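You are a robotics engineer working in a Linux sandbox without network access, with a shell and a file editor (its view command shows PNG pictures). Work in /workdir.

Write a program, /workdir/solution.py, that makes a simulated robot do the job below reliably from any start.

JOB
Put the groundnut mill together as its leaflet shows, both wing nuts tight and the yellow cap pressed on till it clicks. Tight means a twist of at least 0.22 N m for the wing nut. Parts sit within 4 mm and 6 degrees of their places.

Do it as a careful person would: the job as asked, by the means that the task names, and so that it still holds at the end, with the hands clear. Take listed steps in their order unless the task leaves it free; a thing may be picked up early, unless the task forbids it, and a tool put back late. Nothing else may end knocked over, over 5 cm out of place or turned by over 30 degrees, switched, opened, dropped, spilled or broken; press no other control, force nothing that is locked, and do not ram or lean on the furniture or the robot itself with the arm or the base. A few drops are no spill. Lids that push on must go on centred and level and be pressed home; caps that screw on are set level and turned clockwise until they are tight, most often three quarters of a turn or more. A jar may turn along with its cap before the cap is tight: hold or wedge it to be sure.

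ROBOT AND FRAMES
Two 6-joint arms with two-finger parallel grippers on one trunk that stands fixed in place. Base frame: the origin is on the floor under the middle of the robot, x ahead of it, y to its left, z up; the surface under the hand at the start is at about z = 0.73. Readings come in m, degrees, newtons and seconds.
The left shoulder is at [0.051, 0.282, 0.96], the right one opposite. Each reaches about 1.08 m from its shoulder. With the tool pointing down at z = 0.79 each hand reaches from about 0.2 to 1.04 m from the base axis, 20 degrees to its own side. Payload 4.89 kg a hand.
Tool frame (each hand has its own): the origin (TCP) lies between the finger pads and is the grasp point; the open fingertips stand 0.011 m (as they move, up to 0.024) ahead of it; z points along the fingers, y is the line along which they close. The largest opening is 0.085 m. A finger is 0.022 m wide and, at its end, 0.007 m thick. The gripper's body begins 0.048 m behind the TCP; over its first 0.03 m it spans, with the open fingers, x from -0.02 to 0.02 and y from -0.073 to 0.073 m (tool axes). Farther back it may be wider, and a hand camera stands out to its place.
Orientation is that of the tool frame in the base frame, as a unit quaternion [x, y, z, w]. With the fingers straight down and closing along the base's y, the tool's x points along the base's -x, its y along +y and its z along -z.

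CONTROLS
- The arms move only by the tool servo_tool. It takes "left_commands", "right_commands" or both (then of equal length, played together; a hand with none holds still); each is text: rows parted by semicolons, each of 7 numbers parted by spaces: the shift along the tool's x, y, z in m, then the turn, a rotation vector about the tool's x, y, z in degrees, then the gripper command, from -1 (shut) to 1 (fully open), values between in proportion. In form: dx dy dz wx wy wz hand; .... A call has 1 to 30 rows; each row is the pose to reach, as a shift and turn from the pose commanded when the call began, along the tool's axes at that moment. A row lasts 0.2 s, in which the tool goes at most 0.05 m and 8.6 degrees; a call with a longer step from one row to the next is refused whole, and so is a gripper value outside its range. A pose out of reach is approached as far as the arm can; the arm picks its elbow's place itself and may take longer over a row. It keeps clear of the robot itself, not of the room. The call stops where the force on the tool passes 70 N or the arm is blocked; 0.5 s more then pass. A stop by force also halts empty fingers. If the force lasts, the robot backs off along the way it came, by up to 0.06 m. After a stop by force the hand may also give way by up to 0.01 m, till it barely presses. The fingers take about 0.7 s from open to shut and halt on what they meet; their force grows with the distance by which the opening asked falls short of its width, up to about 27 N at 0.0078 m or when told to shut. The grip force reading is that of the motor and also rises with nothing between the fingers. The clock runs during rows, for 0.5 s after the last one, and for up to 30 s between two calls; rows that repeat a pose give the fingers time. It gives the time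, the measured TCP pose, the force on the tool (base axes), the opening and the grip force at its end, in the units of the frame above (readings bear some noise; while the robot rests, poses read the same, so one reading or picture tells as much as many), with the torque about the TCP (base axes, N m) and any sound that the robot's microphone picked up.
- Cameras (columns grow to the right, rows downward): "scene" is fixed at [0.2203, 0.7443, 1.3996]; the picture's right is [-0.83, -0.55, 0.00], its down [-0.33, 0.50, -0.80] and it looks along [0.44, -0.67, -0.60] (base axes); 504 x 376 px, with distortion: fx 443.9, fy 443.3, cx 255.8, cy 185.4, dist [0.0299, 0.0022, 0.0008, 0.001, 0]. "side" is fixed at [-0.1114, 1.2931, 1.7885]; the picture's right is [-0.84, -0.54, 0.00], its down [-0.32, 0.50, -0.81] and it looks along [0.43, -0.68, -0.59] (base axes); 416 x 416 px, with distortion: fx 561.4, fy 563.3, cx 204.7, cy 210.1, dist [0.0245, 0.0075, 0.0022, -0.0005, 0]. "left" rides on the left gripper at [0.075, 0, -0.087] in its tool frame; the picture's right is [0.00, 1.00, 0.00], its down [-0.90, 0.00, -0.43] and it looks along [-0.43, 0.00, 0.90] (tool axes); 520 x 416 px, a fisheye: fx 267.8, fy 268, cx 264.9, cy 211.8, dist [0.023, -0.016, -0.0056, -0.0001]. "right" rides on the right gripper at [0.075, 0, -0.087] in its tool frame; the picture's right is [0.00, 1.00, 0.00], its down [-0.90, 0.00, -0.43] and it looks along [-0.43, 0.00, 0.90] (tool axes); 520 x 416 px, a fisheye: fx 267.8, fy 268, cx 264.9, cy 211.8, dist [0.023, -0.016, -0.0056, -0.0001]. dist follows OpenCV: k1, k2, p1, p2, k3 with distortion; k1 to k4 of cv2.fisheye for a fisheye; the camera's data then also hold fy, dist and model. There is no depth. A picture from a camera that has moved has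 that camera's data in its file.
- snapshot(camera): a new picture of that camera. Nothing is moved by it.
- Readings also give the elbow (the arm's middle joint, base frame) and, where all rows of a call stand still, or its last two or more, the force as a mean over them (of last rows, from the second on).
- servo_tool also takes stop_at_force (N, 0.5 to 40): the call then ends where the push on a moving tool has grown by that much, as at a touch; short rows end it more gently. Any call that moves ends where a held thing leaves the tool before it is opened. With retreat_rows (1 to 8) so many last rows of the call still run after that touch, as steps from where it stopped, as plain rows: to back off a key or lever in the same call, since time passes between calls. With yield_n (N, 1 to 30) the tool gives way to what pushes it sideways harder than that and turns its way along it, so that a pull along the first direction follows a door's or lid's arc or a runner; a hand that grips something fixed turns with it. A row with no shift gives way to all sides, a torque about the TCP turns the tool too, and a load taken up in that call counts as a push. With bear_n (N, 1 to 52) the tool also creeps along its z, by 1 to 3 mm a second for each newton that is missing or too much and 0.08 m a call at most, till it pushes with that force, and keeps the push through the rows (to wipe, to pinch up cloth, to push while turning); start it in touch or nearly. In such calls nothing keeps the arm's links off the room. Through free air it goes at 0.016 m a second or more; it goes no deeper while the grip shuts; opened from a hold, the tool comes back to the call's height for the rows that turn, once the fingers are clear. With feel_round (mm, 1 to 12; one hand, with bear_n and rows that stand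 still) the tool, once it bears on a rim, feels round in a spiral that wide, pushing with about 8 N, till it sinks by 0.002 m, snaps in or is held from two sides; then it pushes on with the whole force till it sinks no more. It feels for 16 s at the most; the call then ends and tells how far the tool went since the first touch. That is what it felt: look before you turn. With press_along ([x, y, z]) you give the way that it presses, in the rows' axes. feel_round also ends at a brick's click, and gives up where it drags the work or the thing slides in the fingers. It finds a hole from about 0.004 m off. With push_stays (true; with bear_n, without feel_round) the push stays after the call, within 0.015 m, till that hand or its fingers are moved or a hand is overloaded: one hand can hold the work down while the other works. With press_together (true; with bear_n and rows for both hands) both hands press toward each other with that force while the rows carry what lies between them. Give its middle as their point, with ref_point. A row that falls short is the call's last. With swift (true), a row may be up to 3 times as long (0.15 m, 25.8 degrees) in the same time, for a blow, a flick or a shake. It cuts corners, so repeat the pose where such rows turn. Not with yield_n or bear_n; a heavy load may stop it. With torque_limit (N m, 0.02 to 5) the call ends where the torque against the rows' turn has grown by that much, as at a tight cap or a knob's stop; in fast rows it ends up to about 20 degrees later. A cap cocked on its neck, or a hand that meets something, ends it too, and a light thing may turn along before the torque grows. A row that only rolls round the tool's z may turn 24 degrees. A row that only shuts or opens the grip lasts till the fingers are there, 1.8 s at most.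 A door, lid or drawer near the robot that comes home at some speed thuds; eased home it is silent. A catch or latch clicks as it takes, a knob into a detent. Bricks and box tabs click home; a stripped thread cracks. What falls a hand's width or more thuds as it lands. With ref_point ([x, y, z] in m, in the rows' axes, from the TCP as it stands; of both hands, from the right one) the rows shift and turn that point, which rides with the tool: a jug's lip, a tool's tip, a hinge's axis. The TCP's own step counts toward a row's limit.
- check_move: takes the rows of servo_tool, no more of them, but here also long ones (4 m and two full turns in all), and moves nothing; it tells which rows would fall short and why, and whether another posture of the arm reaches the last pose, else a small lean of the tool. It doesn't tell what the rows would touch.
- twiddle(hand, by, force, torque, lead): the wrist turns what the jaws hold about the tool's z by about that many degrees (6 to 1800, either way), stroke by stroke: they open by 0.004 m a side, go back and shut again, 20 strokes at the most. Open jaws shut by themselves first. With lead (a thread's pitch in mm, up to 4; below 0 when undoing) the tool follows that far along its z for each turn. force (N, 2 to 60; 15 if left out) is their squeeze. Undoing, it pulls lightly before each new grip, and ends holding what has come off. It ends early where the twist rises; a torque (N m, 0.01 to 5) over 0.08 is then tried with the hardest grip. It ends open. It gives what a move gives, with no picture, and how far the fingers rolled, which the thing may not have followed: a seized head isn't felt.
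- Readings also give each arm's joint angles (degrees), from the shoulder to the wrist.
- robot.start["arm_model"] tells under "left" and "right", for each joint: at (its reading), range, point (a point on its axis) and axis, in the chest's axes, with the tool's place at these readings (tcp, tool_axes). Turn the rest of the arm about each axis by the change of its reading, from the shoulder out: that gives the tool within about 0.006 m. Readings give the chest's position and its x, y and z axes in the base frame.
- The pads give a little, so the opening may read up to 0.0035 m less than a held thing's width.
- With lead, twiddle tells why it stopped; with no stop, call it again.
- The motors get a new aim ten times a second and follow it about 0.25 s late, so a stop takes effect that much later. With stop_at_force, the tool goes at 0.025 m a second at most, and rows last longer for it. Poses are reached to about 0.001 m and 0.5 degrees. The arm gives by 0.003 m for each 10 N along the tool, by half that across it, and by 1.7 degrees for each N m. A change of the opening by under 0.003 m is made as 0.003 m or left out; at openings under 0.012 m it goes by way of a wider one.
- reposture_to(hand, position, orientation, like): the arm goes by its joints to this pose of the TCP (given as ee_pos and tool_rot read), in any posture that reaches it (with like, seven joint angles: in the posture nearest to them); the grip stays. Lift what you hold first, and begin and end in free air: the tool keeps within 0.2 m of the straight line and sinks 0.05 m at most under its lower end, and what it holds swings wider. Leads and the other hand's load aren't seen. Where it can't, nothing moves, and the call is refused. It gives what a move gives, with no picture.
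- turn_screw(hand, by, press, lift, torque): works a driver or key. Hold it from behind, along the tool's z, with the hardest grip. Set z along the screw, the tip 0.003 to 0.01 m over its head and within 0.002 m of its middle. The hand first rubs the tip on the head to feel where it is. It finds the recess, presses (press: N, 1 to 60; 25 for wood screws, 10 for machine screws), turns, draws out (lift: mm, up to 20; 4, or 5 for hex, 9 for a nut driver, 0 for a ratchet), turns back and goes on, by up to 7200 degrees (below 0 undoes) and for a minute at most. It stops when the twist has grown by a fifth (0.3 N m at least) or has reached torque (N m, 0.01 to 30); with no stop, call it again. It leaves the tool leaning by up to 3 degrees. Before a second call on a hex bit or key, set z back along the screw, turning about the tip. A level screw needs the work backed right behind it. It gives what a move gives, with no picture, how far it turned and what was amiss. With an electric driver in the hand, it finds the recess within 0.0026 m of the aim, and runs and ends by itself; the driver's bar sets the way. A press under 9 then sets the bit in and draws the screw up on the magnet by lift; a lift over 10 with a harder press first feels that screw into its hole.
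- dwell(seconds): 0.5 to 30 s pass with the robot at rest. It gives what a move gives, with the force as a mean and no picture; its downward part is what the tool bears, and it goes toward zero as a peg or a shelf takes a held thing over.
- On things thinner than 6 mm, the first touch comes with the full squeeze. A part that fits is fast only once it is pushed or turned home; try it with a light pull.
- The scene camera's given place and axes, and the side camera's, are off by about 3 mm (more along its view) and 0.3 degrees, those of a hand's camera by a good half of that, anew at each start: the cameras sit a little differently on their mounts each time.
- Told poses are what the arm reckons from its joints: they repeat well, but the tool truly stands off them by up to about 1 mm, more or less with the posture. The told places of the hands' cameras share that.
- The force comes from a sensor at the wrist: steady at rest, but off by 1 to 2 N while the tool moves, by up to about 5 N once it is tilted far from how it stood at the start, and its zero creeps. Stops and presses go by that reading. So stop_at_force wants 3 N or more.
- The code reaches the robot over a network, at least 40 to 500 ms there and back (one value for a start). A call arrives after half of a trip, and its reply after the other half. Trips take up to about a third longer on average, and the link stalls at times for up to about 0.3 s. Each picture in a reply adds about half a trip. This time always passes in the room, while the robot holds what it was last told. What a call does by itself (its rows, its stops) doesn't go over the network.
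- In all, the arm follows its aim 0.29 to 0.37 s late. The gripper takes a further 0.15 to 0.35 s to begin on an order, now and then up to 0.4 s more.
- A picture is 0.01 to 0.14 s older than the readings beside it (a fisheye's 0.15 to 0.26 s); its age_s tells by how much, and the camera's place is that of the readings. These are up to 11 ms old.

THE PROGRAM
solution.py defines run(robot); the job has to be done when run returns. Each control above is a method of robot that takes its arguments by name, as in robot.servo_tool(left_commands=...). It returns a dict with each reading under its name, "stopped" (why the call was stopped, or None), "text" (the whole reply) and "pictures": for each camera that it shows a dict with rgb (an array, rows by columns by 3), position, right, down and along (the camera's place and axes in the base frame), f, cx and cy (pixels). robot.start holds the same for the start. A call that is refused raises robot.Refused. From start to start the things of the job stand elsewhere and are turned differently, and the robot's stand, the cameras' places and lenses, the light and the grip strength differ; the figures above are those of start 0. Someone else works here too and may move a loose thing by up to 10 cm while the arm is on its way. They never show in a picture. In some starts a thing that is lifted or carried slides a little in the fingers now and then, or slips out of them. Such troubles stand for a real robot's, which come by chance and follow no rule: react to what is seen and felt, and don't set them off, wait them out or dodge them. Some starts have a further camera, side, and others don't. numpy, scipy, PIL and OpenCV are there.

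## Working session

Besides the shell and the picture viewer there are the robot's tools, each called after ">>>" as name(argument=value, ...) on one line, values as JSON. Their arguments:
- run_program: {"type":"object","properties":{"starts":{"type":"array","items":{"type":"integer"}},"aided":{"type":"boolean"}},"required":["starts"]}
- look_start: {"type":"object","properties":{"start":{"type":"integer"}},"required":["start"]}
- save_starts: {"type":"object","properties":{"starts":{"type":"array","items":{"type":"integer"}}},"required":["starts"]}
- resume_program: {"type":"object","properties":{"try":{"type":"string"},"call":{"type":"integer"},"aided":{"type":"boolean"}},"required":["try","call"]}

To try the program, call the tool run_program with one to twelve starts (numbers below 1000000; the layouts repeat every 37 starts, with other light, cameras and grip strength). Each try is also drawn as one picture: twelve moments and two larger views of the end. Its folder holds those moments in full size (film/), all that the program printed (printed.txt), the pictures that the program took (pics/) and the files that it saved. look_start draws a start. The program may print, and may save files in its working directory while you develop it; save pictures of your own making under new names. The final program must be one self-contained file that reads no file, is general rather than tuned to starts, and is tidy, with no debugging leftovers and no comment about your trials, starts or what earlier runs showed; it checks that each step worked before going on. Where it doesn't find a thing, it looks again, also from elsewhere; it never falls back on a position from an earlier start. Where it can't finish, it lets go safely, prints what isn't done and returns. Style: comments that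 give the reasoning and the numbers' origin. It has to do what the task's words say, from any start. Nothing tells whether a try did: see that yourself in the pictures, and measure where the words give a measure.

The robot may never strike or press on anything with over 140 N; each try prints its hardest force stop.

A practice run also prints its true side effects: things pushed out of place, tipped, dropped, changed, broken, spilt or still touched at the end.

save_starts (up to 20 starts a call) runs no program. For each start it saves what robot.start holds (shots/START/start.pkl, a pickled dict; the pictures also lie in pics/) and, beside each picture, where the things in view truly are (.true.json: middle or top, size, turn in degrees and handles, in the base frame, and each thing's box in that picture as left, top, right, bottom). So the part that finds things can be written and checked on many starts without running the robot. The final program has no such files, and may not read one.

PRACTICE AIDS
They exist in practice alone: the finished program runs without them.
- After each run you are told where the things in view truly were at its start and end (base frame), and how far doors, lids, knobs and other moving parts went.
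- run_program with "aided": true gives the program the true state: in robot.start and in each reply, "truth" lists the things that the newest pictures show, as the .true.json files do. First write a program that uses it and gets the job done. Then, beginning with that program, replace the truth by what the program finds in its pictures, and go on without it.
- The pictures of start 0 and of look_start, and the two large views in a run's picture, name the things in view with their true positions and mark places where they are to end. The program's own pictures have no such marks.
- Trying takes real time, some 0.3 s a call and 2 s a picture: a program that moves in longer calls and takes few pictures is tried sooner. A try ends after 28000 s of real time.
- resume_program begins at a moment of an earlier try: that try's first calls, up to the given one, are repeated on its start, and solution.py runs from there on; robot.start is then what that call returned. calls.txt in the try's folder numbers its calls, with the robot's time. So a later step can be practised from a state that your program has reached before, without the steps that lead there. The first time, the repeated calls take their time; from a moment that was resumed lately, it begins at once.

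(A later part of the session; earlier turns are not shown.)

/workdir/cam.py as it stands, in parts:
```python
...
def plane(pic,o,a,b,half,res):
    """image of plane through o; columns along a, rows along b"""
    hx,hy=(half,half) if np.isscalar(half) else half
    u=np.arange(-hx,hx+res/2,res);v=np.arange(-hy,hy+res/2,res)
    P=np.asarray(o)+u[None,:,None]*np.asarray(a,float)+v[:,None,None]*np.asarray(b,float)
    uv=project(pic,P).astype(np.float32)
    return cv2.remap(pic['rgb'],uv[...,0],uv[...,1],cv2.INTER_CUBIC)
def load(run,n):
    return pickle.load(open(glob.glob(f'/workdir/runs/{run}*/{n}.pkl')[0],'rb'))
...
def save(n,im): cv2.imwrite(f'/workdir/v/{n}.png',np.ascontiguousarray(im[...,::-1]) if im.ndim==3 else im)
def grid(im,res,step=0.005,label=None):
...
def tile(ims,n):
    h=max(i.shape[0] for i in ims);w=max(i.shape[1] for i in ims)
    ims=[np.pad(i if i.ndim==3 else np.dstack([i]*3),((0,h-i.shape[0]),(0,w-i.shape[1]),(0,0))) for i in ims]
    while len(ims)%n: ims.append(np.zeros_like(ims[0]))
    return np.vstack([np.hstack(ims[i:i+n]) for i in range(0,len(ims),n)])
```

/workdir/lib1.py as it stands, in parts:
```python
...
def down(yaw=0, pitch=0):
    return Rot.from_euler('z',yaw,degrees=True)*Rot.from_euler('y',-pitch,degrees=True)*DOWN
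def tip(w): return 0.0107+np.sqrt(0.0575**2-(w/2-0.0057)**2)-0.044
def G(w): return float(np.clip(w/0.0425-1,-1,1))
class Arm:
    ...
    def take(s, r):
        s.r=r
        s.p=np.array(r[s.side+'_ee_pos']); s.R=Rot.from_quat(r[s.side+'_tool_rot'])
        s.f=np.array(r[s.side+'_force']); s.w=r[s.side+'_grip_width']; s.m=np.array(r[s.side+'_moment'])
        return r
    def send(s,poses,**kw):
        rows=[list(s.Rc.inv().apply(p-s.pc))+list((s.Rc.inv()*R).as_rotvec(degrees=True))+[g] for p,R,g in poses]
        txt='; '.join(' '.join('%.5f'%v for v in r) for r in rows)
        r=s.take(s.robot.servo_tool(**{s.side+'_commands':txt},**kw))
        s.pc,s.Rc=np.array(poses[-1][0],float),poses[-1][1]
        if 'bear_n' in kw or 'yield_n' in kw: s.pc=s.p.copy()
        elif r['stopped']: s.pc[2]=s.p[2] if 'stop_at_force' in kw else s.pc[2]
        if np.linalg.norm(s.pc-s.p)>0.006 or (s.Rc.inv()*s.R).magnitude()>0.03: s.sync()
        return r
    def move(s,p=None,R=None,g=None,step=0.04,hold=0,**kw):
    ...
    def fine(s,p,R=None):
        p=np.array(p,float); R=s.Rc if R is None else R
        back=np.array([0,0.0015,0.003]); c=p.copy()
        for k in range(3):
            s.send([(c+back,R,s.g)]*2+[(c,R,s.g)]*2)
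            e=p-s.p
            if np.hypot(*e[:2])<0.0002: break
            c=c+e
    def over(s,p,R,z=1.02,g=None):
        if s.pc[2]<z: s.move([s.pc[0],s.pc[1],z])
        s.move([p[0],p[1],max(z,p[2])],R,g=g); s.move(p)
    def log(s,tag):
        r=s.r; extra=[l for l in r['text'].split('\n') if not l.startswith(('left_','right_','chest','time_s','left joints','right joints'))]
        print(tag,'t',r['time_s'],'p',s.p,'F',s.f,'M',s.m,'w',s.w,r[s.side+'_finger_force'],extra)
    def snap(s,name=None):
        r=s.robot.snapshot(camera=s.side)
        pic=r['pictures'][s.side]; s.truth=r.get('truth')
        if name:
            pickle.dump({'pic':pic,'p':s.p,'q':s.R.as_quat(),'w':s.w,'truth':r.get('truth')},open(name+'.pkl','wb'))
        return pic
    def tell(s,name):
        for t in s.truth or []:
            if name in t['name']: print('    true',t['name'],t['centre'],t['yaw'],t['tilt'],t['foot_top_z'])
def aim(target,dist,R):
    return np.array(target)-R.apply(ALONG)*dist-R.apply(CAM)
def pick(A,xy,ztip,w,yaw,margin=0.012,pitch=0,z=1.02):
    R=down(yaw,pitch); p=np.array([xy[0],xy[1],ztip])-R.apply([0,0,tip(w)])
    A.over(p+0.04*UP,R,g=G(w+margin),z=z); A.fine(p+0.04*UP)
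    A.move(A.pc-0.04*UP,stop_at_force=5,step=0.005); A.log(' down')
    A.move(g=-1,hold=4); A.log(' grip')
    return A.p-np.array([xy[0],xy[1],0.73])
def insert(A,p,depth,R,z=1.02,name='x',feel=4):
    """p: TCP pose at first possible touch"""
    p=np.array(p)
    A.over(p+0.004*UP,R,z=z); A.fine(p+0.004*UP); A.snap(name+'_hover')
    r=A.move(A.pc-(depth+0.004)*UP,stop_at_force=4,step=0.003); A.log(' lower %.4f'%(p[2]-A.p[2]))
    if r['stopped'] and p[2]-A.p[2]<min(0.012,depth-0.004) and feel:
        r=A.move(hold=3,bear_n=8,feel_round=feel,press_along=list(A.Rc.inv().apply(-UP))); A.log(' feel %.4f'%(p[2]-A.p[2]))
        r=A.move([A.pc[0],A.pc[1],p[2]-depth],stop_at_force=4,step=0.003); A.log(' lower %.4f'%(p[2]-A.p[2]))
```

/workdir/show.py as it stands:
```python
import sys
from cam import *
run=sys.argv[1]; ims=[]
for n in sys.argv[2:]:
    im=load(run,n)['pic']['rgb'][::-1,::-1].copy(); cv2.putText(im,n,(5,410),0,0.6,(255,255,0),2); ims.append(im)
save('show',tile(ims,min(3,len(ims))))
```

View /workdir/v/show.png

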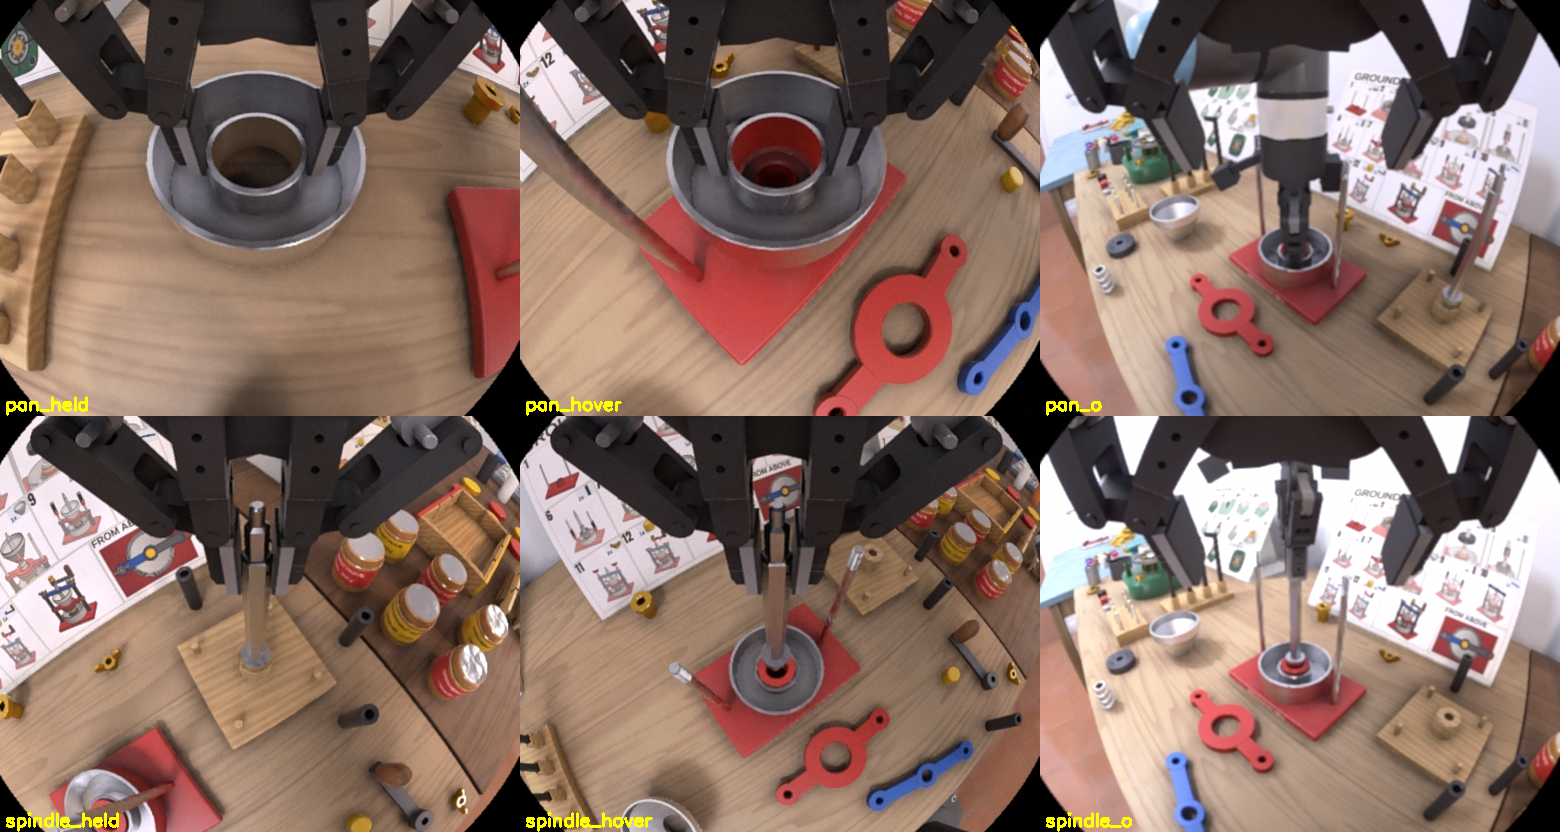

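```bash
cd /workdir; cat >> lib1.py <<'E'
def where(A,name,near,yaw=0,z=0.9):
    xy=np.array(near,float)
    for k in range(3):
        A.over([xy[0],xy[1],z],down(yaw)); A.snap()
        c=[t for t in A.truth if name in t['name']]
        t=min(c,key=lambda t:np.linalg.norm(np.array(t['centre'][:2])-xy))
        d=np.linalg.norm(np.array(t['centre'][:2])-xy); xy=np.array(t['centre'][:2])
        if d<0.01: break
    return xy,t['yaw']
def release(A,w,name,up=0.1):
    A.move(g=G(w),hold=4); A.log(' open'); A.move(A.pc+up*UP); A.snap(name+'_done'); A.tell(name); A.tell('base')
E
cat lib1.py > solution.py; cat >> solution.py <<'E'
def run(robot):
    L=Arm(robot,'left'); Rr=Arm(robot,'right')
    B=np.array([0.756,0.148,0.73])
    R=down(90,60); Rr.move(aim([0.65,0.1,1.15],0.3,R),R)
    for yaw,g in [(0,1),(90,1),(90,-0.6)]:
        L.move([0.65,0.1,1.05],down(yaw),g=g,hold=2); Rr.take(L.r); Rr.snap(f'hand{yaw}_{g}'); print(L.p)
    L.move([0.65,0.25,1.05],down(0))
    Rr.move([0.6,-0.2,1.05]); R=down(45,35); Rr.move(aim(B+[0,0,0.11],0.33,R),R); Rr.log('obs')
    print('PAN'); xy,_=where(L,'pan',[0.822,0.354]); h=pick(L,xy,0.747,0.046,0,margin=0.012,z=0.8)
    insert(L,B+h+[0,0,0.044],0.036,down(-45),name='pan')
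    release(L,0.058,'pan')
    print('BUSH'); xy,_=where(L,'bush',[0.891,0.162],z=0.97); h=pick(L,xy,0.756,0.031,-45,z=0.8)
    L.snap('bush_held')
    insert(L,B+h+[0,0,0.044],0.032,down(-45),name='bush'); Rr.snap('bush_o')
    release(L,0.042,'bush')
    print('SPINDLE'); h=pick(L,[0.81,-0.058],0.895,0.012,-5,margin=0.02)
    L.snap('spindle_held')
    insert(L,B+h+[0,0,0.041],0.045,down(-5),name='spindle',z=0.99); Rr.snap('spindle_o')
    release(L,0.035,'spindle',0.08); Rr.snap('spindle_o2')
E
```

```text
(no output)
```

>>> run_program(starts=[0], aided=true)

```text
start 0: the program ran to its end; ended at 113 s after 75 calls; force stops 0; side effects: none; picture: runs/008_start0/film.png
truly, at the start (base frame, m): mill base middle [0.756, 0.148, 0.823], turned -89.0 degrees; paste pan middle [0.822, 0.354, 0.747], turned -29.0 degrees; spindle bush middle [0.891, 0.162, 0.748], turned 90.0 degrees; mill spindle middle [0.81, -0.058, 0.843], turned -95.0 degrees; grinding burr middle [0.559, 0.392, 0.737], turned -104.0 degrees; feed worm middle [0.512, 0.303, 0.75], turned -180.0 degrees; post spacer middle [0.504, -0.05, 0.762], turned -5.0 degrees; post spacer middle [0.775, -0.16, 0.762], turned -173.0 degrees; post spacer middle [0.915, -0.046, 0.762], turned -109.0 degrees; post spacer middle [0.707, -0.099, 0.762], turned 104.0 degrees; grinding plate middle [0.637, 0.149, 0.736], turned -89.0 degrees; mill hopper middle [0.668, 0.352, 0.76], turned -89.0 degrees; mill bridge middle [0.539, 0.077, 0.736], turned 72.0 degrees; mill crank middle [0.596, -0.092, 0.759], turned 1.0 degrees; wing nut middle [0.908, 0.077, 0.739], turned -84.0 degrees; wing nut middle [0.521, -0.146, 0.739], turned 160.0 degrees
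truly, at the end (base frame, m): mill base middle [0.756, 0.148, 0.823], turned -89.0 degrees; paste pan middle [0.755, 0.148, 0.761], turned -74.0 degrees; spindle bush middle [0.88, 0.256, 0.748], turned 89.0 degrees; mill spindle middle [0.757, 0.147, 0.845], turned -96.0 degrees; grinding burr middle [0.559, 0.392, 0.737], turned -104.0 degrees; feed worm middle [0.512, 0.303, 0.75], turned -180.0 degrees; post spacer middle [0.504, -0.05, 0.762], turned -5.0 degrees; post spacer middle [0.775, -0.16, 0.762], turned -173.0 degrees; post spacer middle [0.915, -0.046, 0.762], turned -109.0 degrees; post spacer middle [0.707, -0.099, 0.762], turned 104.0 degrees; grinding plate middle [0.637, 0.149, 0.736], turned -89.0 degrees; mill hopper middle [0.668, 0.352, 0.76], turned -89.0 degrees; mill bridge middle [0.539, 0.077, 0.736], turned 72.0 degrees; mill crank middle [0.596, -0.092, 0.759], turned 1.0 degrees; wing nut middle [0.908, 0.077, 0.739], turned -84.0 degrees; wing nut middle [0.521, -0.146, 0.739], turned 160.0 degrees
[0.65   0.0998 1.05  ]
[0.6501 0.0997 1.05  ]
[0.6501 0.0997 1.0501]
obs t 18.5 p [0.6319 0.024  0.9743] F [ 0.3 -0.1 -0.5] M [ 0.05 -0.01  0.03] w 0.0853 0.0 []
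PAN
 down t 28.1 p [0.8218 0.354  0.768 ] F [0.  0.5 0.1] M [-0.07  0.01  0.  ] w 0.058 0.0 []
 grip t 30.4 p [0.8217 0.354  0.7682] F [0.3 0.1 0. ] M [0.02 0.   0.  ] w 0.0482 26.2 []
 lower 0.0301 t 44.4 p [0.7554 0.1478 0.7821] F [ 0.4 -0.4  0.5] M [0.   0.02 0.03] w 0.0482 26.2 ["stopped in row 14 (left hand): the force on the tool changed by as much as was asked; the commanded pose now lies on the row's line, as far along as the tool got"]
 open t 46.5 p [0.7554 0.1478 0.7821] F [-0.3  0.4  0.9] M [-0.05 -0.04  0.01] w 0.0576 0.0 []
    true paste pan [0.755, 0.148, 0.761] -74.0 0 [0.744, 0.778]
    true mill base [0.756, 0.148, 0.823] -89.0 0 [0.73, 0.917]
BUSH
 down t 62.5 p [0.8921 0.1618 0.7797] F [0.  0.2 0.7] M [-0.02  0.    0.01] w 0.0428 0.0 []
 grip t 64.8 p [0.892  0.1618 0.7796] F [-0.4  0.1  0.7] M [-0.02 -0.04  0.02] w 0.0 19.3 []
 lower 0.0256 t 78.2 p [0.7566 0.1478 0.798 ] F [-0.4  0.8  1.3] M [-0.08  0.01  0.02] w 0.0 19.6 ["stopped in row 13 (left hand): the force on the tool changed by as much as was asked; the commanded pose now lies on the row's line, as far along as the tool got"]
 open t 80.6 p [0.7569 0.1482 0.7982] F [ 0.   0.3 -0.3] M [-0.05  0.01  0.  ] w 0.0418 0.0 []
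    true spindle bush [0.88, 0.256, 0.748] 89.0 0 [0.73, 0.766]
    true mill base [0.756, 0.148, 0.823] -89.0 0 [0.73, 0.917]
SPINDLE
 down t 93.8 p [ 0.8103 -0.0581  0.9194] F [-0.1  0.1  0.4] M [-0.01 -0.02  0.01] w 0.0317 0.1 []
 grip t 95.9 p [ 0.8103 -0.0581  0.9195] F [0. 0. 1.] M [0.06 0.01 0.01] w 0.0133 26.7 []
 lower 0.0389 t 109.0 p [0.7559 0.1478 0.9216] F [-0.3  0.  -2.2] M [ 0.01 -0.02  0.01] w 0.0133 26.9 ["stopped in row 17 (left hand): the force on the tool changed by as much as was asked; the commanded pose now lies on the row's line, as far along as the tool got"]
 open t 111.2 p [0.7559 0.1477 0.9217] F [-0.1  0.  -0.2] M [0.   0.   0.01] w 0.0356 0.1 []
    true spindle bush [0.88, 0.256, 0.748] 89.0 0 [0.73, 0.766]
    true mill spindle [0.757, 0.147, 0.845] -96.0 0 [0.744, 0.945]
    true mill base [0.756, 0.148, 0.823] -89.0 0 [0.73, 0.917]
```

```bash
cd /workdir; python3 -c "
from cam import *
ims=[]
for n in ['hand0_1','hand90_1','hand90_-0.6']:
    pic=load('008',n)['pic']; res=0.0006
    ims.append(grid(plane(pic,[0.65,0.1,1.15],[1,0,0],[0,0,-1],0.15,res),res,0.01,label=n))
save('show',tile(ims,3))
"; tail -2 runs/008*/calls.txt
```

```text
74 112.6 s snapshot
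75 112.7 s snapshot
```

View /workdir/v/show.png

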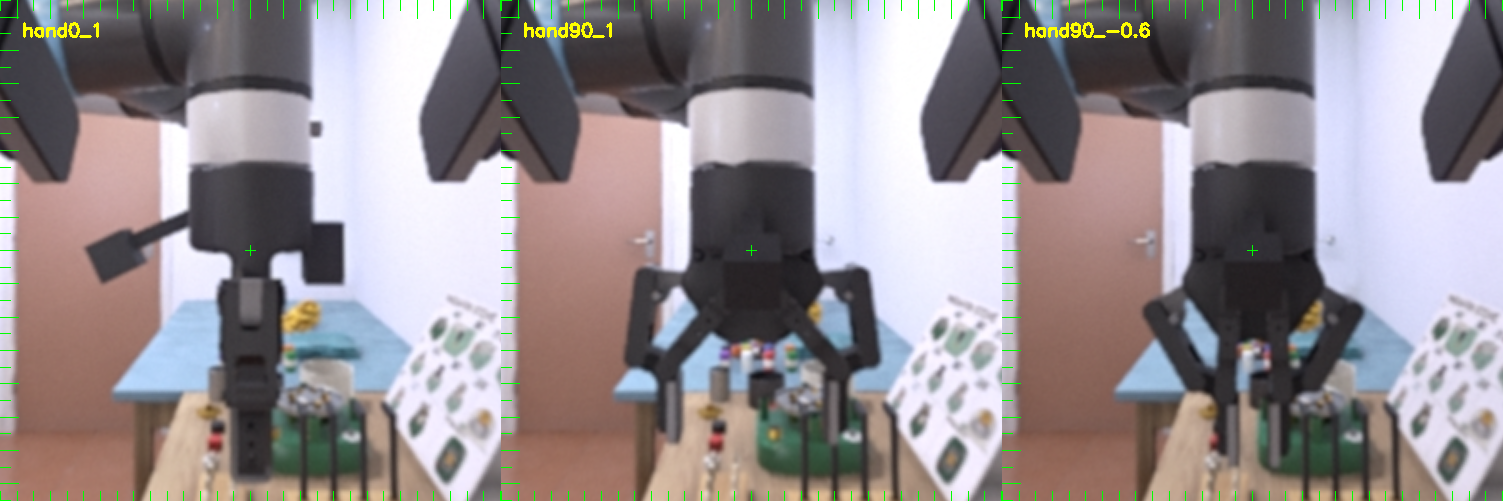

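```bash
cd /workdir; cat >> lib1.py <<'E'
def fetch(A,name,near,ztip,w,yawf,margin=0.012,pitch=0,off=(0,0),hover=0.035):
    xy=np.array(near,float); yaw=0
    A.snap()
    for k in range(4):
        c=[t for t in A.truth if name in t['name']]
        if c:
            t=min(c,key=lambda t:np.linalg.norm(np.array(t['centre'][:2])-xy))
            d=np.linalg.norm(np.array(t['centre'][:2])-xy); xy=np.array(t['centre'][:2]); yaw=t['yaw']
            if d<0.002 and k: break
        gy=yawf(yaw) if callable(yawf) else yawf
        R=down(gy,pitch); o=down(gy).apply([off[0],off[1],0])
        p=np.array([xy[0],xy[1],ztip])+o-R.apply([0,0,tip(w)])
        A.over(p+hover*UP,R,g=G(w+margin),z=1.03); A.fine(p+hover*UP); A.snap(name.replace(' ','')+'_pre')
    A.move(A.pc-hover*UP,stop_at_force=5,step=0.005); A.log(' down')
    A.move(g=-1,hold=4); A.log(' grip')
    return A.p-np.array([xy[0],xy[1],0.73]),gy,yaw
E
cat lib1.py > solution.py; cat >> solution.py <<'E'
def run(robot):
    L=Arm(robot,'left'); Rr=Arm(robot,'right')
    B=np.array([0.756,0.148,0.73])
    Rr.move([0.6,-0.2,1.05]); R=down(45,35); Rr.move(aim(B+[0,0,0.13],0.33,R),R); Rr.log('obs')
    print('PAN'); h,_,_=fetch(L,'pan',[0.822,0.354],0.747,0.048,0,margin=0.010)
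    insert(L,B+h+[0,0,0.044],0.036,down(-45),name='pan')
    release(L,0.058,'pan')
    print('BUSH'); h,_,_=fetch(L,'bush',[0.891,0.162],0.756,0.031,-45)
    L.snap('bush_held')
    insert(L,B+h+[0,0,0.044],0.032,down(-45),name='bush'); Rr.snap('bush_o')
    release(L,0.042,'bush')
    print('SPINDLE'); h,_,_=fetch(L,'spindle',[0.81,-0.058],0.895,0.012,-5,margin=0.02)
    L.snap('spindle_held')
    insert(L,B+h+[0,0,0.041],0.045,down(-5),name='spindle',z=0.99); Rr.snap('spindle_o')
    release(L,0.035,'spindle',0.08); Rr.snap('spindle_o2')
E
```

```text
(no output)
```

>>> run_program(starts=[0], aided=true)

```text
start 0: the program ran to its end; ended at 131 s after 73 calls; force stops 1, the hardest at 74 N; side effects: none; picture: runs/009_start0/film.png
truly, at the start (base frame, m): mill base middle [0.756, 0.148, 0.823], turned -89.0 degrees; paste pan middle [0.822, 0.354, 0.747], turned -29.0 degrees; spindle bush middle [0.891, 0.162, 0.748], turned 90.0 degrees; mill spindle middle [0.81, -0.058, 0.843], turned -95.0 degrees; grinding burr middle [0.559, 0.392, 0.737], turned -104.0 degrees; feed worm middle [0.512, 0.303, 0.75], turned -180.0 degrees; post spacer middle [0.504, -0.05, 0.762], turned -5.0 degrees; post spacer middle [0.775, -0.16, 0.762], turned -173.0 degrees; post spacer middle [0.915, -0.046, 0.762], turned -109.0 degrees; post spacer middle [0.707, -0.099, 0.762], turned 104.0 degrees; grinding plate middle [0.637, 0.149, 0.736], turned -89.0 degrees; mill hopper middle [0.668, 0.352, 0.76], turned -89.0 degrees; mill bridge middle [0.539, 0.077, 0.736], turned 72.0 degrees; mill crank middle [0.596, -0.092, 0.759], turned 1.0 degrees; wing nut middle [0.908, 0.077, 0.739], turned -84.0 degrees; wing nut middle [0.521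, -0.146, 0.739], turned 160.0 degrees
truly, at the end (base frame, m): mill base middle [0.755, 0.148, 0.823], turned -89.0 degrees; paste pan middle [0.756, 0.147, 0.761], turned -82.0 degrees; spindle bush middle [0.755, 0.148, 0.767], turned 99.0 degrees; mill spindle middle [0.755, 0.148, 0.852], turned -96.0 degrees; grinding burr middle [0.559, 0.392, 0.737], turned -104.0 degrees; feed worm middle [0.512, 0.303, 0.75], turned -180.0 degrees; post spacer middle [0.504, -0.05, 0.762], turned -5.0 degrees; post spacer middle [0.775, -0.16, 0.762], turned -173.0 degrees; post spacer middle [0.915, -0.046, 0.762], turned -109.0 degrees; post spacer middle [0.707, -0.099, 0.762], turned 104.0 degrees; grinding plate middle [0.637, 0.149, 0.736], turned -89.0 degrees; mill hopper middle [0.668, 0.352, 0.76], turned -89.0 degrees; mill bridge middle [0.539, 0.077, 0.736], turned 72.0 degrees; mill crank middle [0.596, -0.092, 0.759], turned 1.0 degrees; wing nut middle [0.908, 0.077, 0.739], turned -84.0 degrees; wing nut middle [0.521, -0.146, 0.739], turned 160.0 degrees
4 0.1446 0.8248] F [-0.2  0.8  0.2] M [-0.11 -0.01  0.  ] w 0.058 0.1 ['stops so far: 1, the hardest at 74 N']
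    true paste pan [0.756, 0.147, 0.761] -82.0 0 [0.744, 0.778]
    true mill base [0.756, 0.148, 0.823] -89.0 0 [0.73, 0.917]
BUSH
 down t 62.3 p [0.891  0.1616 0.7789] F [ 0.  -0.2  0.7] M [0.02 0.   0.02] w 0.0428 0.1 ['stops so far: 1, the hardest at 74 N']
 grip t 64.4 p [0.891  0.1616 0.7791] F [ 0.  -0.1  0.8] M [0.   0.   0.01] w 0.0324 26.5 ['stops so far: 1, the hardest at 74 N']
 lower 0.0023 t 76.3 p [0.7562 0.1475 0.8208] F [-0.7 -0.9 -1.3] M [0.05 0.02 0.  ] w 0.0324 26.8 ['stops so far: 1, the hardest at 74 N', "stopped in row 4 (left hand): the force on the tool changed by as much as was asked; the commanded pose now lies on the row's line, as far along as the tool got"]
 feel 0.0244 t 96.0 p [0.7554 0.1474 0.7987] F [  7.2 -16.4   5.7] M [-0.16 -0.21 -0.02] w 0.0313 27.0 ['the left tool went since the first touch: [-0.0005, -0.0003, 0.0004]', 'stops so far: 1, the hardest at 74 N']
 lower 0.0244 t 97.1 p [0.7555 0.1473 0.7987] F [ 0.5 -1.6  0.3] M [-0.06  0.08  0.02] w 0.0313 26.4 ['stops so far: 1, the hardest at 74 N', "stopped in row 3 (left hand): the force on the tool changed by as much as was asked; the commanded pose now lies on the row's line, as far along as the tool got"]
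 open t 99.3 p [0.7555 0.1475 0.7985] F [-0.5  0.1  0.1] M [-0.01 -0.06  0.01] w 0.0418 0.1 ['stops so far: 1, the hardest at 74 N']
    true spindle bush [0.755, 0.148, 0.767] 99.0 0 [0.749, 0.785]
    true mill base [0.755, 0.148, 0.823] -89.0 0 [0.73, 0.917]
SPINDLE
 down t 112.6 p [ 0.8106 -0.0578  0.9194] F [0.2 0.3 0.3] M [-0.05  0.04  0.01] w 0.0317 0.0 ['stops so far: 1, the hardest at 74 N']
 grip t 114.9 p [ 0.8105 -0.0578  0.9194] F [0.  0.1 0.2] M [0.   0.01 0.01] w 0.0133 26.4 ['stops so far: 1, the hardest at 74 N']
 lower 0.0316 t 127.5 p [0.7564 0.1481 0.9288] F [-0.4 -0.1 -1.1] M [-0.02 -0.04  0.01] w 0.0133 26.3 ['stops so far: 1, the hardest at 74 N', "stopped in row 15 (left hand): the force on the tool changed by as much as was asked; the commanded pose now lies on the row's line, as far along as the tool got"]
 open t 129.9 p [0.7564 0.148  0.9289] F [-0.1  0.   0.5] M [0.   0.01 0.02] w 0.0356 0.1 ['stops so far: 1, the hardest at 74 N']
    true spindle bush [0.755, 0.148, 0.767] 99.0 0 [0.749, 0.785]
    true mill spindle [0.755, 0.148, 0.852] -96.0 0 [0.751, 0.952]
    true mill base [0.755, 0.148, 0.823] -89.0 0 [0.73, 0.917]
```

```bash
cd /workdir; tail -1 runs/009*/calls.txt
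```

```text
73 131.2 s snapshot
```

```bash
cd /workdir; head -9 runs/009*/printed.txt | cut -c1-420; sed -n 8,30p runs/009*/calls.txt | tr '\n' ';'; python3 show.py 009 pan_pre pan_hover pan_done bush_pre bush_hover spindle_o2
```

```text
obs t 3.8 p [0.6311 0.0235 0.9945] F [ 0.2 -0.3 -1. ] M [ 0.12 -0.06  0.03] w 0.0853 0.1 []
PAN
 down t 14.7 p [0.8222 0.3539 0.7688] F [ 0.  -0.1  0.4] M [0.01 0.   0.01] w 0.0583 0.1 []
 grip t 16.8 p [0.8222 0.3539 0.769 ] F [-0.1 -0.3  0.5] M [0.01 0.01 0.  ] w 0.0482 26.9 []
 lower -0.0141 t 28.2 p [0.762  0.1474 0.8271] F [-0.6 -1.2  5.5] M [-0.06 -0.15 -0.01] w 0.0 22.1 ['stops so far: 1, the hardest at 74 N', "stopped in row 3 (left hand): the force on the tool changed by as much as was asked; the commanded pose now lies on the row's line, as far along as the tool got"]
 feel -0.0126 t 45.1 p [0.7641 0.145  0.8256] F [1.7 1.2 7.2] M [-0.07 -0.05 -0.03] w 0.0 21.5 ['the left tool went since the first touch: [0.0019, -0.0025, -0.0015]', 'stops so far: 1, the hardest at 74 N']
 lower -0.0125 t 46.3 p [0.7645 0.1452 0.8255] F [-0.1  1.6  1.9] M [-0.08  0.01 -0.02] w 0.0 21.6 ['stops so far: 1, the hardest at 74 N', "stopped in row 3 (left hand): the force on the tool changed by as much as was asked; the commanded pose now lies on the row's line, as far along as the tool got"]
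 open t 48.8 p [0.7634 0.1446 0.8248] F [-0.2  0.8  0.2] M [-0.11 -0.01  0.  ] w 0.058 0.1 ['stops so far: 1, the hardest at 74 N']
    true paste pan [0.756, 0.147, 0.761] -82.0 0 [0.744, 0.778]
8 12.3 s servo_tool;9 12.3 s snapshot;10 14.7 s servo_tool;11 16.8 s servo_tool;12 18.9 s servo_tool;13 21.0 s servo_tool;14 22.9 s servo_tool;15 24.4 s servo_tool;16 25.5 s servo_tool;17 27.0 s servo_tool;18 27.1 s snapshot;19 28.2 s servo_tool;20 45.1 s servo_tool;21 46.3 s servo_tool;22 48.8 s servo_tool;23 50.1 s servo_tool;24 50.1 s snapshot;25 50.2 s snapshot;26 51.6 s servo_tool;27 53.4 s servo_tool;28 55.4 s servo_tool;29 56.9 s servo_tool;30 58.4 s servo_tool;
```

View /workdir/v/show.png

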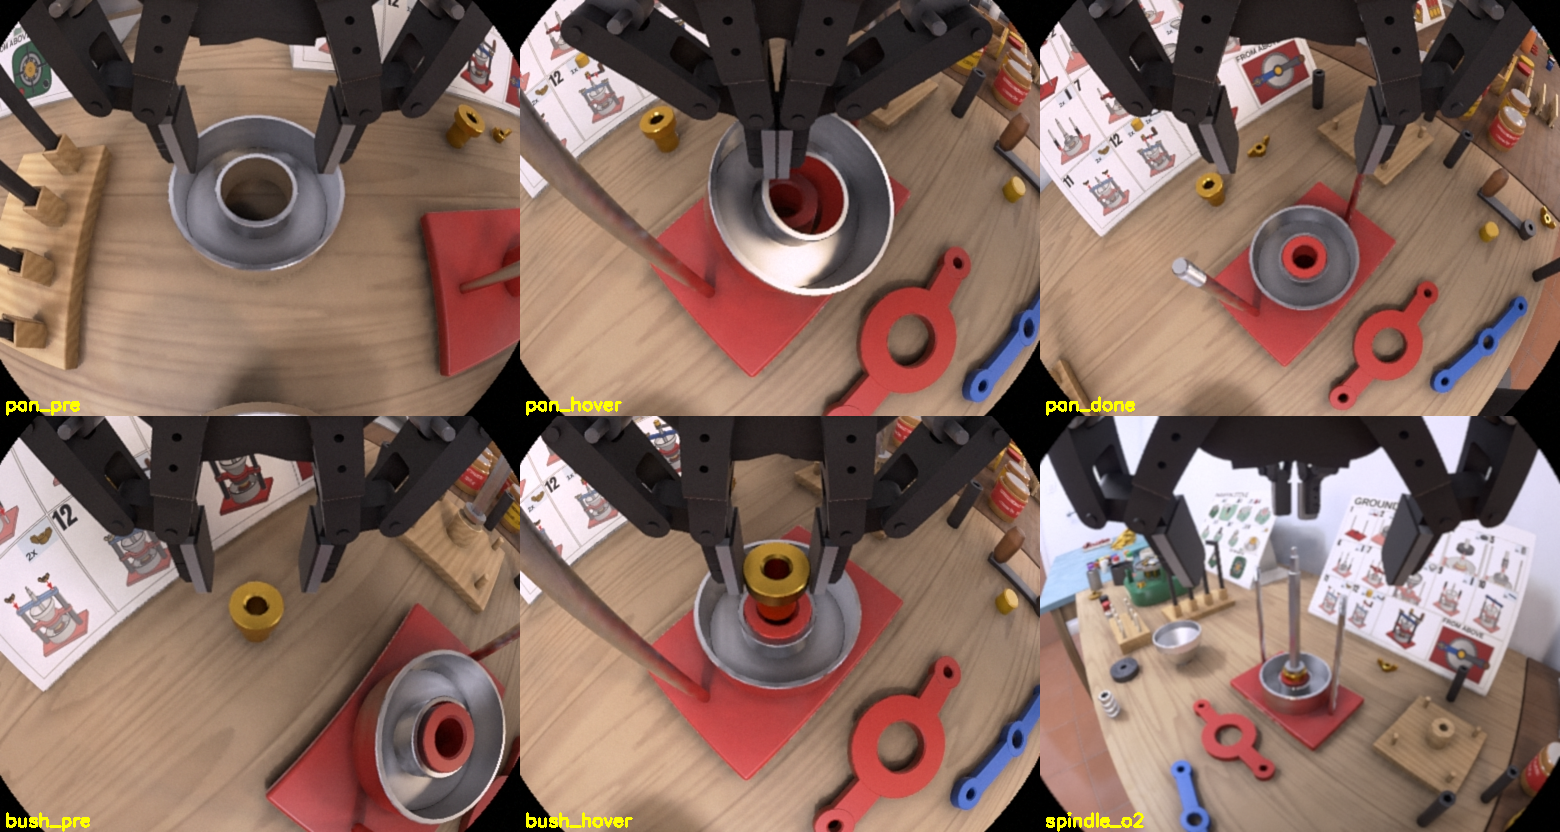

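```bash
cd /workdir; cat lib1.py > solution.py; cat >> solution.py <<'E'
def run(robot):
    L=Arm(robot,'left'); L.log('start')
    L.move([0.756,0.148,1.02],down(-45)); L.log('across')
    L.move([0.756,0.148,0.817]); L.log('down')
E
```

```text
(no output)
```

>>> resume_program(try="009_start0", call=12)

```text
start 0: the program ran to its end; ended at 23 s after 2 calls; force stops 0; side effects: gm pan is still touched; picture: runs/010_start0/film.png
truly, at the start (base frame, m): mill base middle [0.756, 0.148, 0.823], turned -89.0 degrees; paste pan middle [0.822, 0.354, 0.747], turned -29.0 degrees; spindle bush middle [0.891, 0.162, 0.748], turned 90.0 degrees; mill spindle middle [0.81, -0.058, 0.843], turned -95.0 degrees; grinding burr middle [0.559, 0.392, 0.737], turned -104.0 degrees; feed worm middle [0.512, 0.303, 0.75], turned -180.0 degrees; post spacer middle [0.504, -0.05, 0.762], turned -5.0 degrees; post spacer middle [0.775, -0.16, 0.762], turned -173.0 degrees; post spacer middle [0.915, -0.046, 0.762], turned -109.0 degrees; post spacer middle [0.707, -0.099, 0.762], turned 104.0 degrees; grinding plate middle [0.637, 0.149, 0.736], turned -89.0 degrees; mill hopper middle [0.668, 0.352, 0.76], turned -89.0 degrees; mill bridge middle [0.539, 0.077, 0.736], turned 72.0 degrees; mill crank middle [0.596, -0.092, 0.759], turned 1.0 degrees; wing nut middle [0.908, 0.077, 0.739], turned -84.0 degrees; wing nut middle [0.521, -0.146, 0.739], turned 160.0 degrees
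truly, at the end (base frame, m): mill base middle [0.756, 0.148, 0.823], turned -89.0 degrees; paste pan middle [0.751, 0.14, 0.784], turned -70.0 degrees; spindle bush middle [0.891, 0.162, 0.748], turned 90.0 degrees; mill spindle middle [0.81, -0.058, 0.843], turned -95.0 degrees; grinding burr middle [0.559, 0.392, 0.737], turned -104.0 degrees; feed worm middle [0.512, 0.303, 0.75], turned -180.0 degrees; post spacer middle [0.504, -0.05, 0.762], turned -5.0 degrees; post spacer middle [0.775, -0.16, 0.762], turned -173.0 degrees; post spacer middle [0.915, -0.046, 0.762], turned -109.0 degrees; post spacer middle [0.707, -0.099, 0.762], turned 104.0 degrees; grinding plate middle [0.637, 0.149, 0.736], turned -89.0 degrees; mill hopper middle [0.668, 0.352, 0.76], turned -89.0 degrees; mill bridge middle [0.539, 0.077, 0.736], turned 72.0 degrees; mill crank middle [0.596, -0.092, 0.759], turned 1.0 degrees; wing nut middle [0.908, 0.077, 0.739], turned -84.0 degrees; wing nut middle [0.521, -0.146, 0.739], turned 160.0 degrees
start t 18.9 p [0.8224 0.3543 1.0197] F [ 0.1  0.1 -1.5] M [-0.01  0.01 -0.02] w 0.0482 26.6 []
across t 21.1 p [0.7559 0.1484 1.0199] F [-0.2  0.5 -0.5] M [-0.06 -0.02 -0.01] w 0.0281 2.1 ['heard: thud', 'stopped in row 6 (left hand): the held thing left the tool; the commanded pose is now the measured one']
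down t 23.0 p [0.7561 0.1493 0.8249] F [-4.4  1.6 16. ] M [0.2  0.16 0.04] w 0.0 21.7 []
```

```bash
cd /workdir; python3 - <<'E'
s=open('lib1.py').read()
s=s.replace("""        s.pc,s.Rc=np.array(poses[-1][0],float),poses[-1][1]
""","""        s.pc,s.Rc=np.array(poses[-1][0],float),poses[-1][1]
        if r['stopped'] and 'as much as was asked' not in r['stopped'] and 'torque' not in r['stopped']:
            s.log('ABORT'); raise SystemExit
""")
s=s.replace("""'left joints','right joints'))]""","""'left joints','right joints','stops so far'))]; extra=[e.replace("the force on the tool changed by as much as was asked; the commanded pose now lies on the row's line, as far along as the tool got","F") for e in extra]""")
s=s.replace("""A.tell(name); A.tell('base')""","""A.tell(name)""")
s=s.replace("""        if name in t['name']: print(""","""        if name in t['name'] and np.hypot(t['centre'][0]-.756,t['centre'][1]-.148)<.1: print(""")
s=s.replace("""def insert(A,p,depth,R,z=1.02,name='x',feel=4):""","""def insert(A,p,depth,R,z=1.02,name='x',feel=4,lim=0.012):""").replace("min(0.012,depth-0.004)","min(lim,depth-0.004)")
s+='''
def wrap(a,m): return (a+m/2)%m-m/2
'''
open('lib1.py','w').write(s)
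E
cat lib1.py > solution.py; cat >> solution.py <<'E'
def run(robot):
    L=Arm(robot,'left'); Rr=Arm(robot,'right')
    B=np.array([0.7555,0.148,0.73]); U=np.array([np.cos(np.radians(91)),np.sin(np.radians(91)),0])
    Rr.move(Rr.pc+[-0.05,-0.08,0])
    print('BURR'); h,gy,y=fetch(L,'burr',[0.559,0.392],0.7325,0.0575,0)
    L.snap('burr_held')
    insert(L,B+h+[0,0,0.223],0.085,down(wrap(gy-96-y,60)),name='burr',z=1.03,lim=0.045); Rr.snap('burr_o')
    release(L,0.07,'burr'); Rr.snap('burr_o2')
    print('WORM'); h,gy,y=fetch(L,'worm',[0.512,0.303],0.752,0.025,0)
    L.snap('worm_held')
    insert(L,B+h+[0,0,0.223],0.11,down(wrap(gy-96-y,60)),name='worm',z=1.03,lim=0.045); Rr.snap('worm_o')
    release(L,0.036,'worm'); Rr.snap('worm_o2')
    Rr.move(Rr.pc+[-0.05,-0.25,0.05])
    for k,(xy,sg) in enumerate([([0.504,-0.05],1),([0.707,-0.099],-1)]):
        print('SPACER'); h,gy,y=fetch(L,'spacer',xy,0.778,0.018,0)
        L.snap(f'spacer{k}_held')
        insert(L,B+h+sg*0.068*U+[0,0,0.187],0.12,down(0),name=f'spacer{k}',z=1.07 )
        release(L,0.03,'spacer',0.12)
E
```

```text
(no output)
```

>>> resume_program(try="009_start0", call=73, aided=true)

```text
start 0: the program ran to its end; ended at 281 s after 97 calls; force stops 0; side effects: none; picture: runs/011_start0/film.png
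truly, at the start (base frame, m): mill base middle [0.756, 0.148, 0.823], turned -89.0 degrees; paste pan middle [0.822, 0.354, 0.747], turned -29.0 degrees; spindle bush middle [0.891, 0.162, 0.748], turned 90.0 degrees; mill spindle middle [0.81, -0.058, 0.843], turned -95.0 degrees; grinding burr middle [0.559, 0.392, 0.737], turned -104.0 degrees; feed worm middle [0.512, 0.303, 0.75], turned -180.0 degrees; post spacer middle [0.504, -0.05, 0.762], turned -5.0 degrees; post spacer middle [0.775, -0.16, 0.762], turned -173.0 degrees; post spacer middle [0.915, -0.046, 0.762], turned -109.0 degrees; post spacer middle [0.707, -0.099, 0.762], turned 104.0 degrees; grinding plate middle [0.637, 0.149, 0.736], turned -89.0 degrees; mill hopper middle [0.668, 0.352, 0.76], turned -89.0 degrees; mill bridge middle [0.539, 0.077, 0.736], turned 72.0 degrees; mill crank middle [0.596, -0.092, 0.759], turned 1.0 degrees; wing nut middle [0.908, 0.077, 0.739], turned -84.0 degrees; wing nut middle [0.521, -0.146, 0.739], turned 160.0 degrees
truly, at the end (base frame, m): mill base middle [0.755, 0.149, 0.823], turned -89.0 degrees; paste pan middle [0.755, 0.15, 0.761], turned -68.0 degrees; spindle bush middle [0.891, 0.163, 0.748], turned 89.0 degrees; mill spindle middle [0.81, -0.058, 0.843], turned -95.0 degrees; grinding burr middle [0.756, 0.148, 0.782], turned -97.0 degrees; feed worm middle [0.755, 0.149, 0.81], turned -156.0 degrees; post spacer middle [0.753, 0.217, 0.776], turned 9.0 degrees; post spacer middle [0.775, -0.16, 0.762], turned -173.0 degrees; post spacer middle [0.915, -0.046, 0.762], turned -109.0 degrees; post spacer middle [0.756, 0.081, 0.776], turned 125.0 degrees; grinding plate middle [0.637, 0.149, 0.736], turned -89.0 degrees; mill hopper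 middle [0.668, 0.352, 0.76], turned -89.0 degrees; mill bridge middle [0.539, 0.077, 0.736], turned 72.0 degrees; mill crank middle [0.596, -0.092, 0.759], turned 1.0 degrees; wing nut middle [0.908, 0.077, 0.739], turned -84.0 degrees; wing nut middle [0.521, -0.146, 0.739], turned 160.0 degrees
BURR
 down t 141.8 p [0.5599 0.392  0.7519] F [-0.2  0.2  0.4] M [-0.03 -0.01  0.01] w 0.0698 0.0 []
 grip t 143.9 p [0.5599 0.3918 0.7523] F [0.6 0.2 0.5] M [0.02 0.02 0.02] w 0.058 26.7 []
 lower 0.0847 t 161.0 p [0.7572 0.148  0.8906] F [-0.6 -0.3 -2.8] M [ 0.05 -0.06  0.01] w 0.058 26.7 []
 open t 163.2 p [0.7563 0.1477 0.8905] F [ 0.4  0.1 -0.9] M [-0.02  0.06  0.  ] w 0.0706 0.0 ['heard: thud']
    true grinding burr [0.756, 0.148, 0.782] -97.0 0 [0.775, 0.79]
WORM
 down t 177.1 p [0.512  0.3029 0.7757] F [0.1 0.3 0.2] M [-0.04  0.03  0.02] w 0.0371 0.1 []
 grip t 179.3 p [0.512  0.3029 0.7757] F [ 0.1 -0.3  0.2] M [0.04 0.03 0.02] w 0.0248 26.1 []
 lower 0.1105 t 198.3 p [0.7556 0.1486 0.8882] F [-0.6  0.  -0.2] M [ 0.   -0.07  0.02] w 0.0248 26.7 []
 open t 200.6 p [0.7556 0.1486 0.8883] F [ 0.  -0.2  0.3] M [0.02 0.01 0.02] w 0.036 0.0 []
    true feed worm [0.755, 0.149, 0.81] -156.0 0 [0.79, 0.83]
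SPACER
 down t 216.6 p [ 0.5035 -0.0503  0.8022] F [0.4 0.1 0.2] M [0.   0.07 0.01] w 0.0299 0.1 []
 grip t 218.9 p [ 0.5035 -0.0503  0.8021] F [0.3 0.1 0.5] M [-0.01  0.05  0.01] w 0.018 27.1 []
 lower 0.0019 t 231.1 p [0.7537 0.216  0.9872] F [0.  0.2 0.4] M [-0.03  0.12 -0.01] w 0.018 26.9 ['stopped in row 5 (left hand): F']
 feel 0.0815 t 243.8 p [0.7531 0.2163 0.9076] F [ 0.7 -0.4  0.2] M [0.08 0.13 0.02] w 0.018 27.1 []
 lower 0.1204 t 247.1 p [0.7533 0.2165 0.8687] F [0.4 0.  0.3] M [0.02 0.1  0.01] w 0.018 26.4 []
 open t 249.2 p [0.7533 0.2165 0.8687] F [-0.1 -0.6  0.4] M [0.07 0.01 0.01] w 0.0299 0.0 []
    true post spacer [0.753, 0.217, 0.776] 9.0 0 [0.744, 0.808]
SPACER
 down t 262.9 p [ 0.7074 -0.0993  0.8023] F [-0.4  0.3 -0.1] M [-0.04 -0.03  0.01] w 0.0299 0.1 []
 grip t 265.2 p [ 0.7074 -0.0993  0.8024] F [0.1 0.3 0.8] M [-0.06  0.02  0.02] w 0.018 27.1 []
 lower 0.0211 t 277.5 p [0.7568 0.0803 0.9683] F [-0.2 -0.3 -0.5] M [ 0.05 -0.02  0.  ] w 0.018 27.1 ['stopped in row 11 (left hand): F']
 open t 279.6 p [0.7568 0.0803 0.9683] F [-0.1 -0.1 -0.4] M [ 0.02 -0.01  0.01] w 0.0299 0.1 ['heard: thud']
    true post spacer [0.753, 0.217, 0.776] 9.0 0 [0.744, 0.808]
    true post spacer [0.756, 0.081, 0.776] 125.0 0 [0.744, 0.808]
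```

```bash
cd /workdir; cat lib1.py > solution.py; cat >> solution.py <<'E'
def run(robot):
    L=Arm(robot,'left'); Rr=Arm(robot,'right')
    B=np.array([0.7557,0.148,0.73]); U=np.array([np.cos(np.radians(91)),np.sin(np.radians(91)),0])
    Rr.move([0.6,-0.2,1.05]); R=down(55,35); Rr.move(aim(B+[0,0,0.14],0.38,R),R)
    print('PAN'); h,_,_=fetch(L,'pan',[0.822,0.354],0.747,0.048,0,margin=0.010)
    insert(L,B+h+[0,0,0.044],0.036,down(-45),name='pan')
    release(L,0.058,'pan')
    print('BUSH'); h,_,_=fetch(L,'bush',[0.891,0.162],0.756,0.031,-45)
    insert(L,B+h+[0,0,0.044],0.032,down(-45),name='bush')
    release(L,0.042,'bush')
    print('SPINDLE'); h,_,_=fetch(L,'spindle',[0.81,-0.058],0.895,0.012,-5,margin=0.02)
    insert(L,B+h+[0,0,0.041],0.045,down(-5),name='spindle',z=0.99)
    release(L,0.035,'spindle',0.08); Rr.snap('spindle_o2')
    print('BURR'); h,gy,y=fetch(L,'burr',[0.559,0.392],0.7325,0.0575,0)
    L.snap('burr_held')
    insert(L,B+h+[0,0,0.223],0.085,down(wrap(gy-96-y,60)),name='burr',z=1.03,lim=0.045); Rr.snap('burr_o')
    release(L,0.07,'burr'); Rr.snap('burr_o2')
    print('WORM'); h,gy,y=fetch(L,'worm',[0.512,0.303],0.752,0.025,0)
    L.snap('worm_held')
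    insert(L,B+h+[0,0,0.223],0.11,down(wrap(gy-96-y,60)),name='worm',z=1.03,lim=0.045); Rr.snap('worm_o')
    release(L,0.036,'worm'); Rr.snap('worm_o2')
    Rr.move(Rr.pc+[-0.0,-0.25,0.05])
    for k,(xy,sg) in enumerate([([0.504,-0.05],1),([0.707,-0.099],-1)]):
        print('SPACER'); h,gy,y=fetch(L,'spacer',xy,0.778,0.018,0)
        L.snap(f'spacer{k}_held')
        insert(L,B+h+sg*0.068*U+[0,0,0.187],0.12,down(sg*45),name=f'spacer{k}',z=1.07 )
        release(L,0.03,'spacer',0.12)
E
```

```text
(no output)
```

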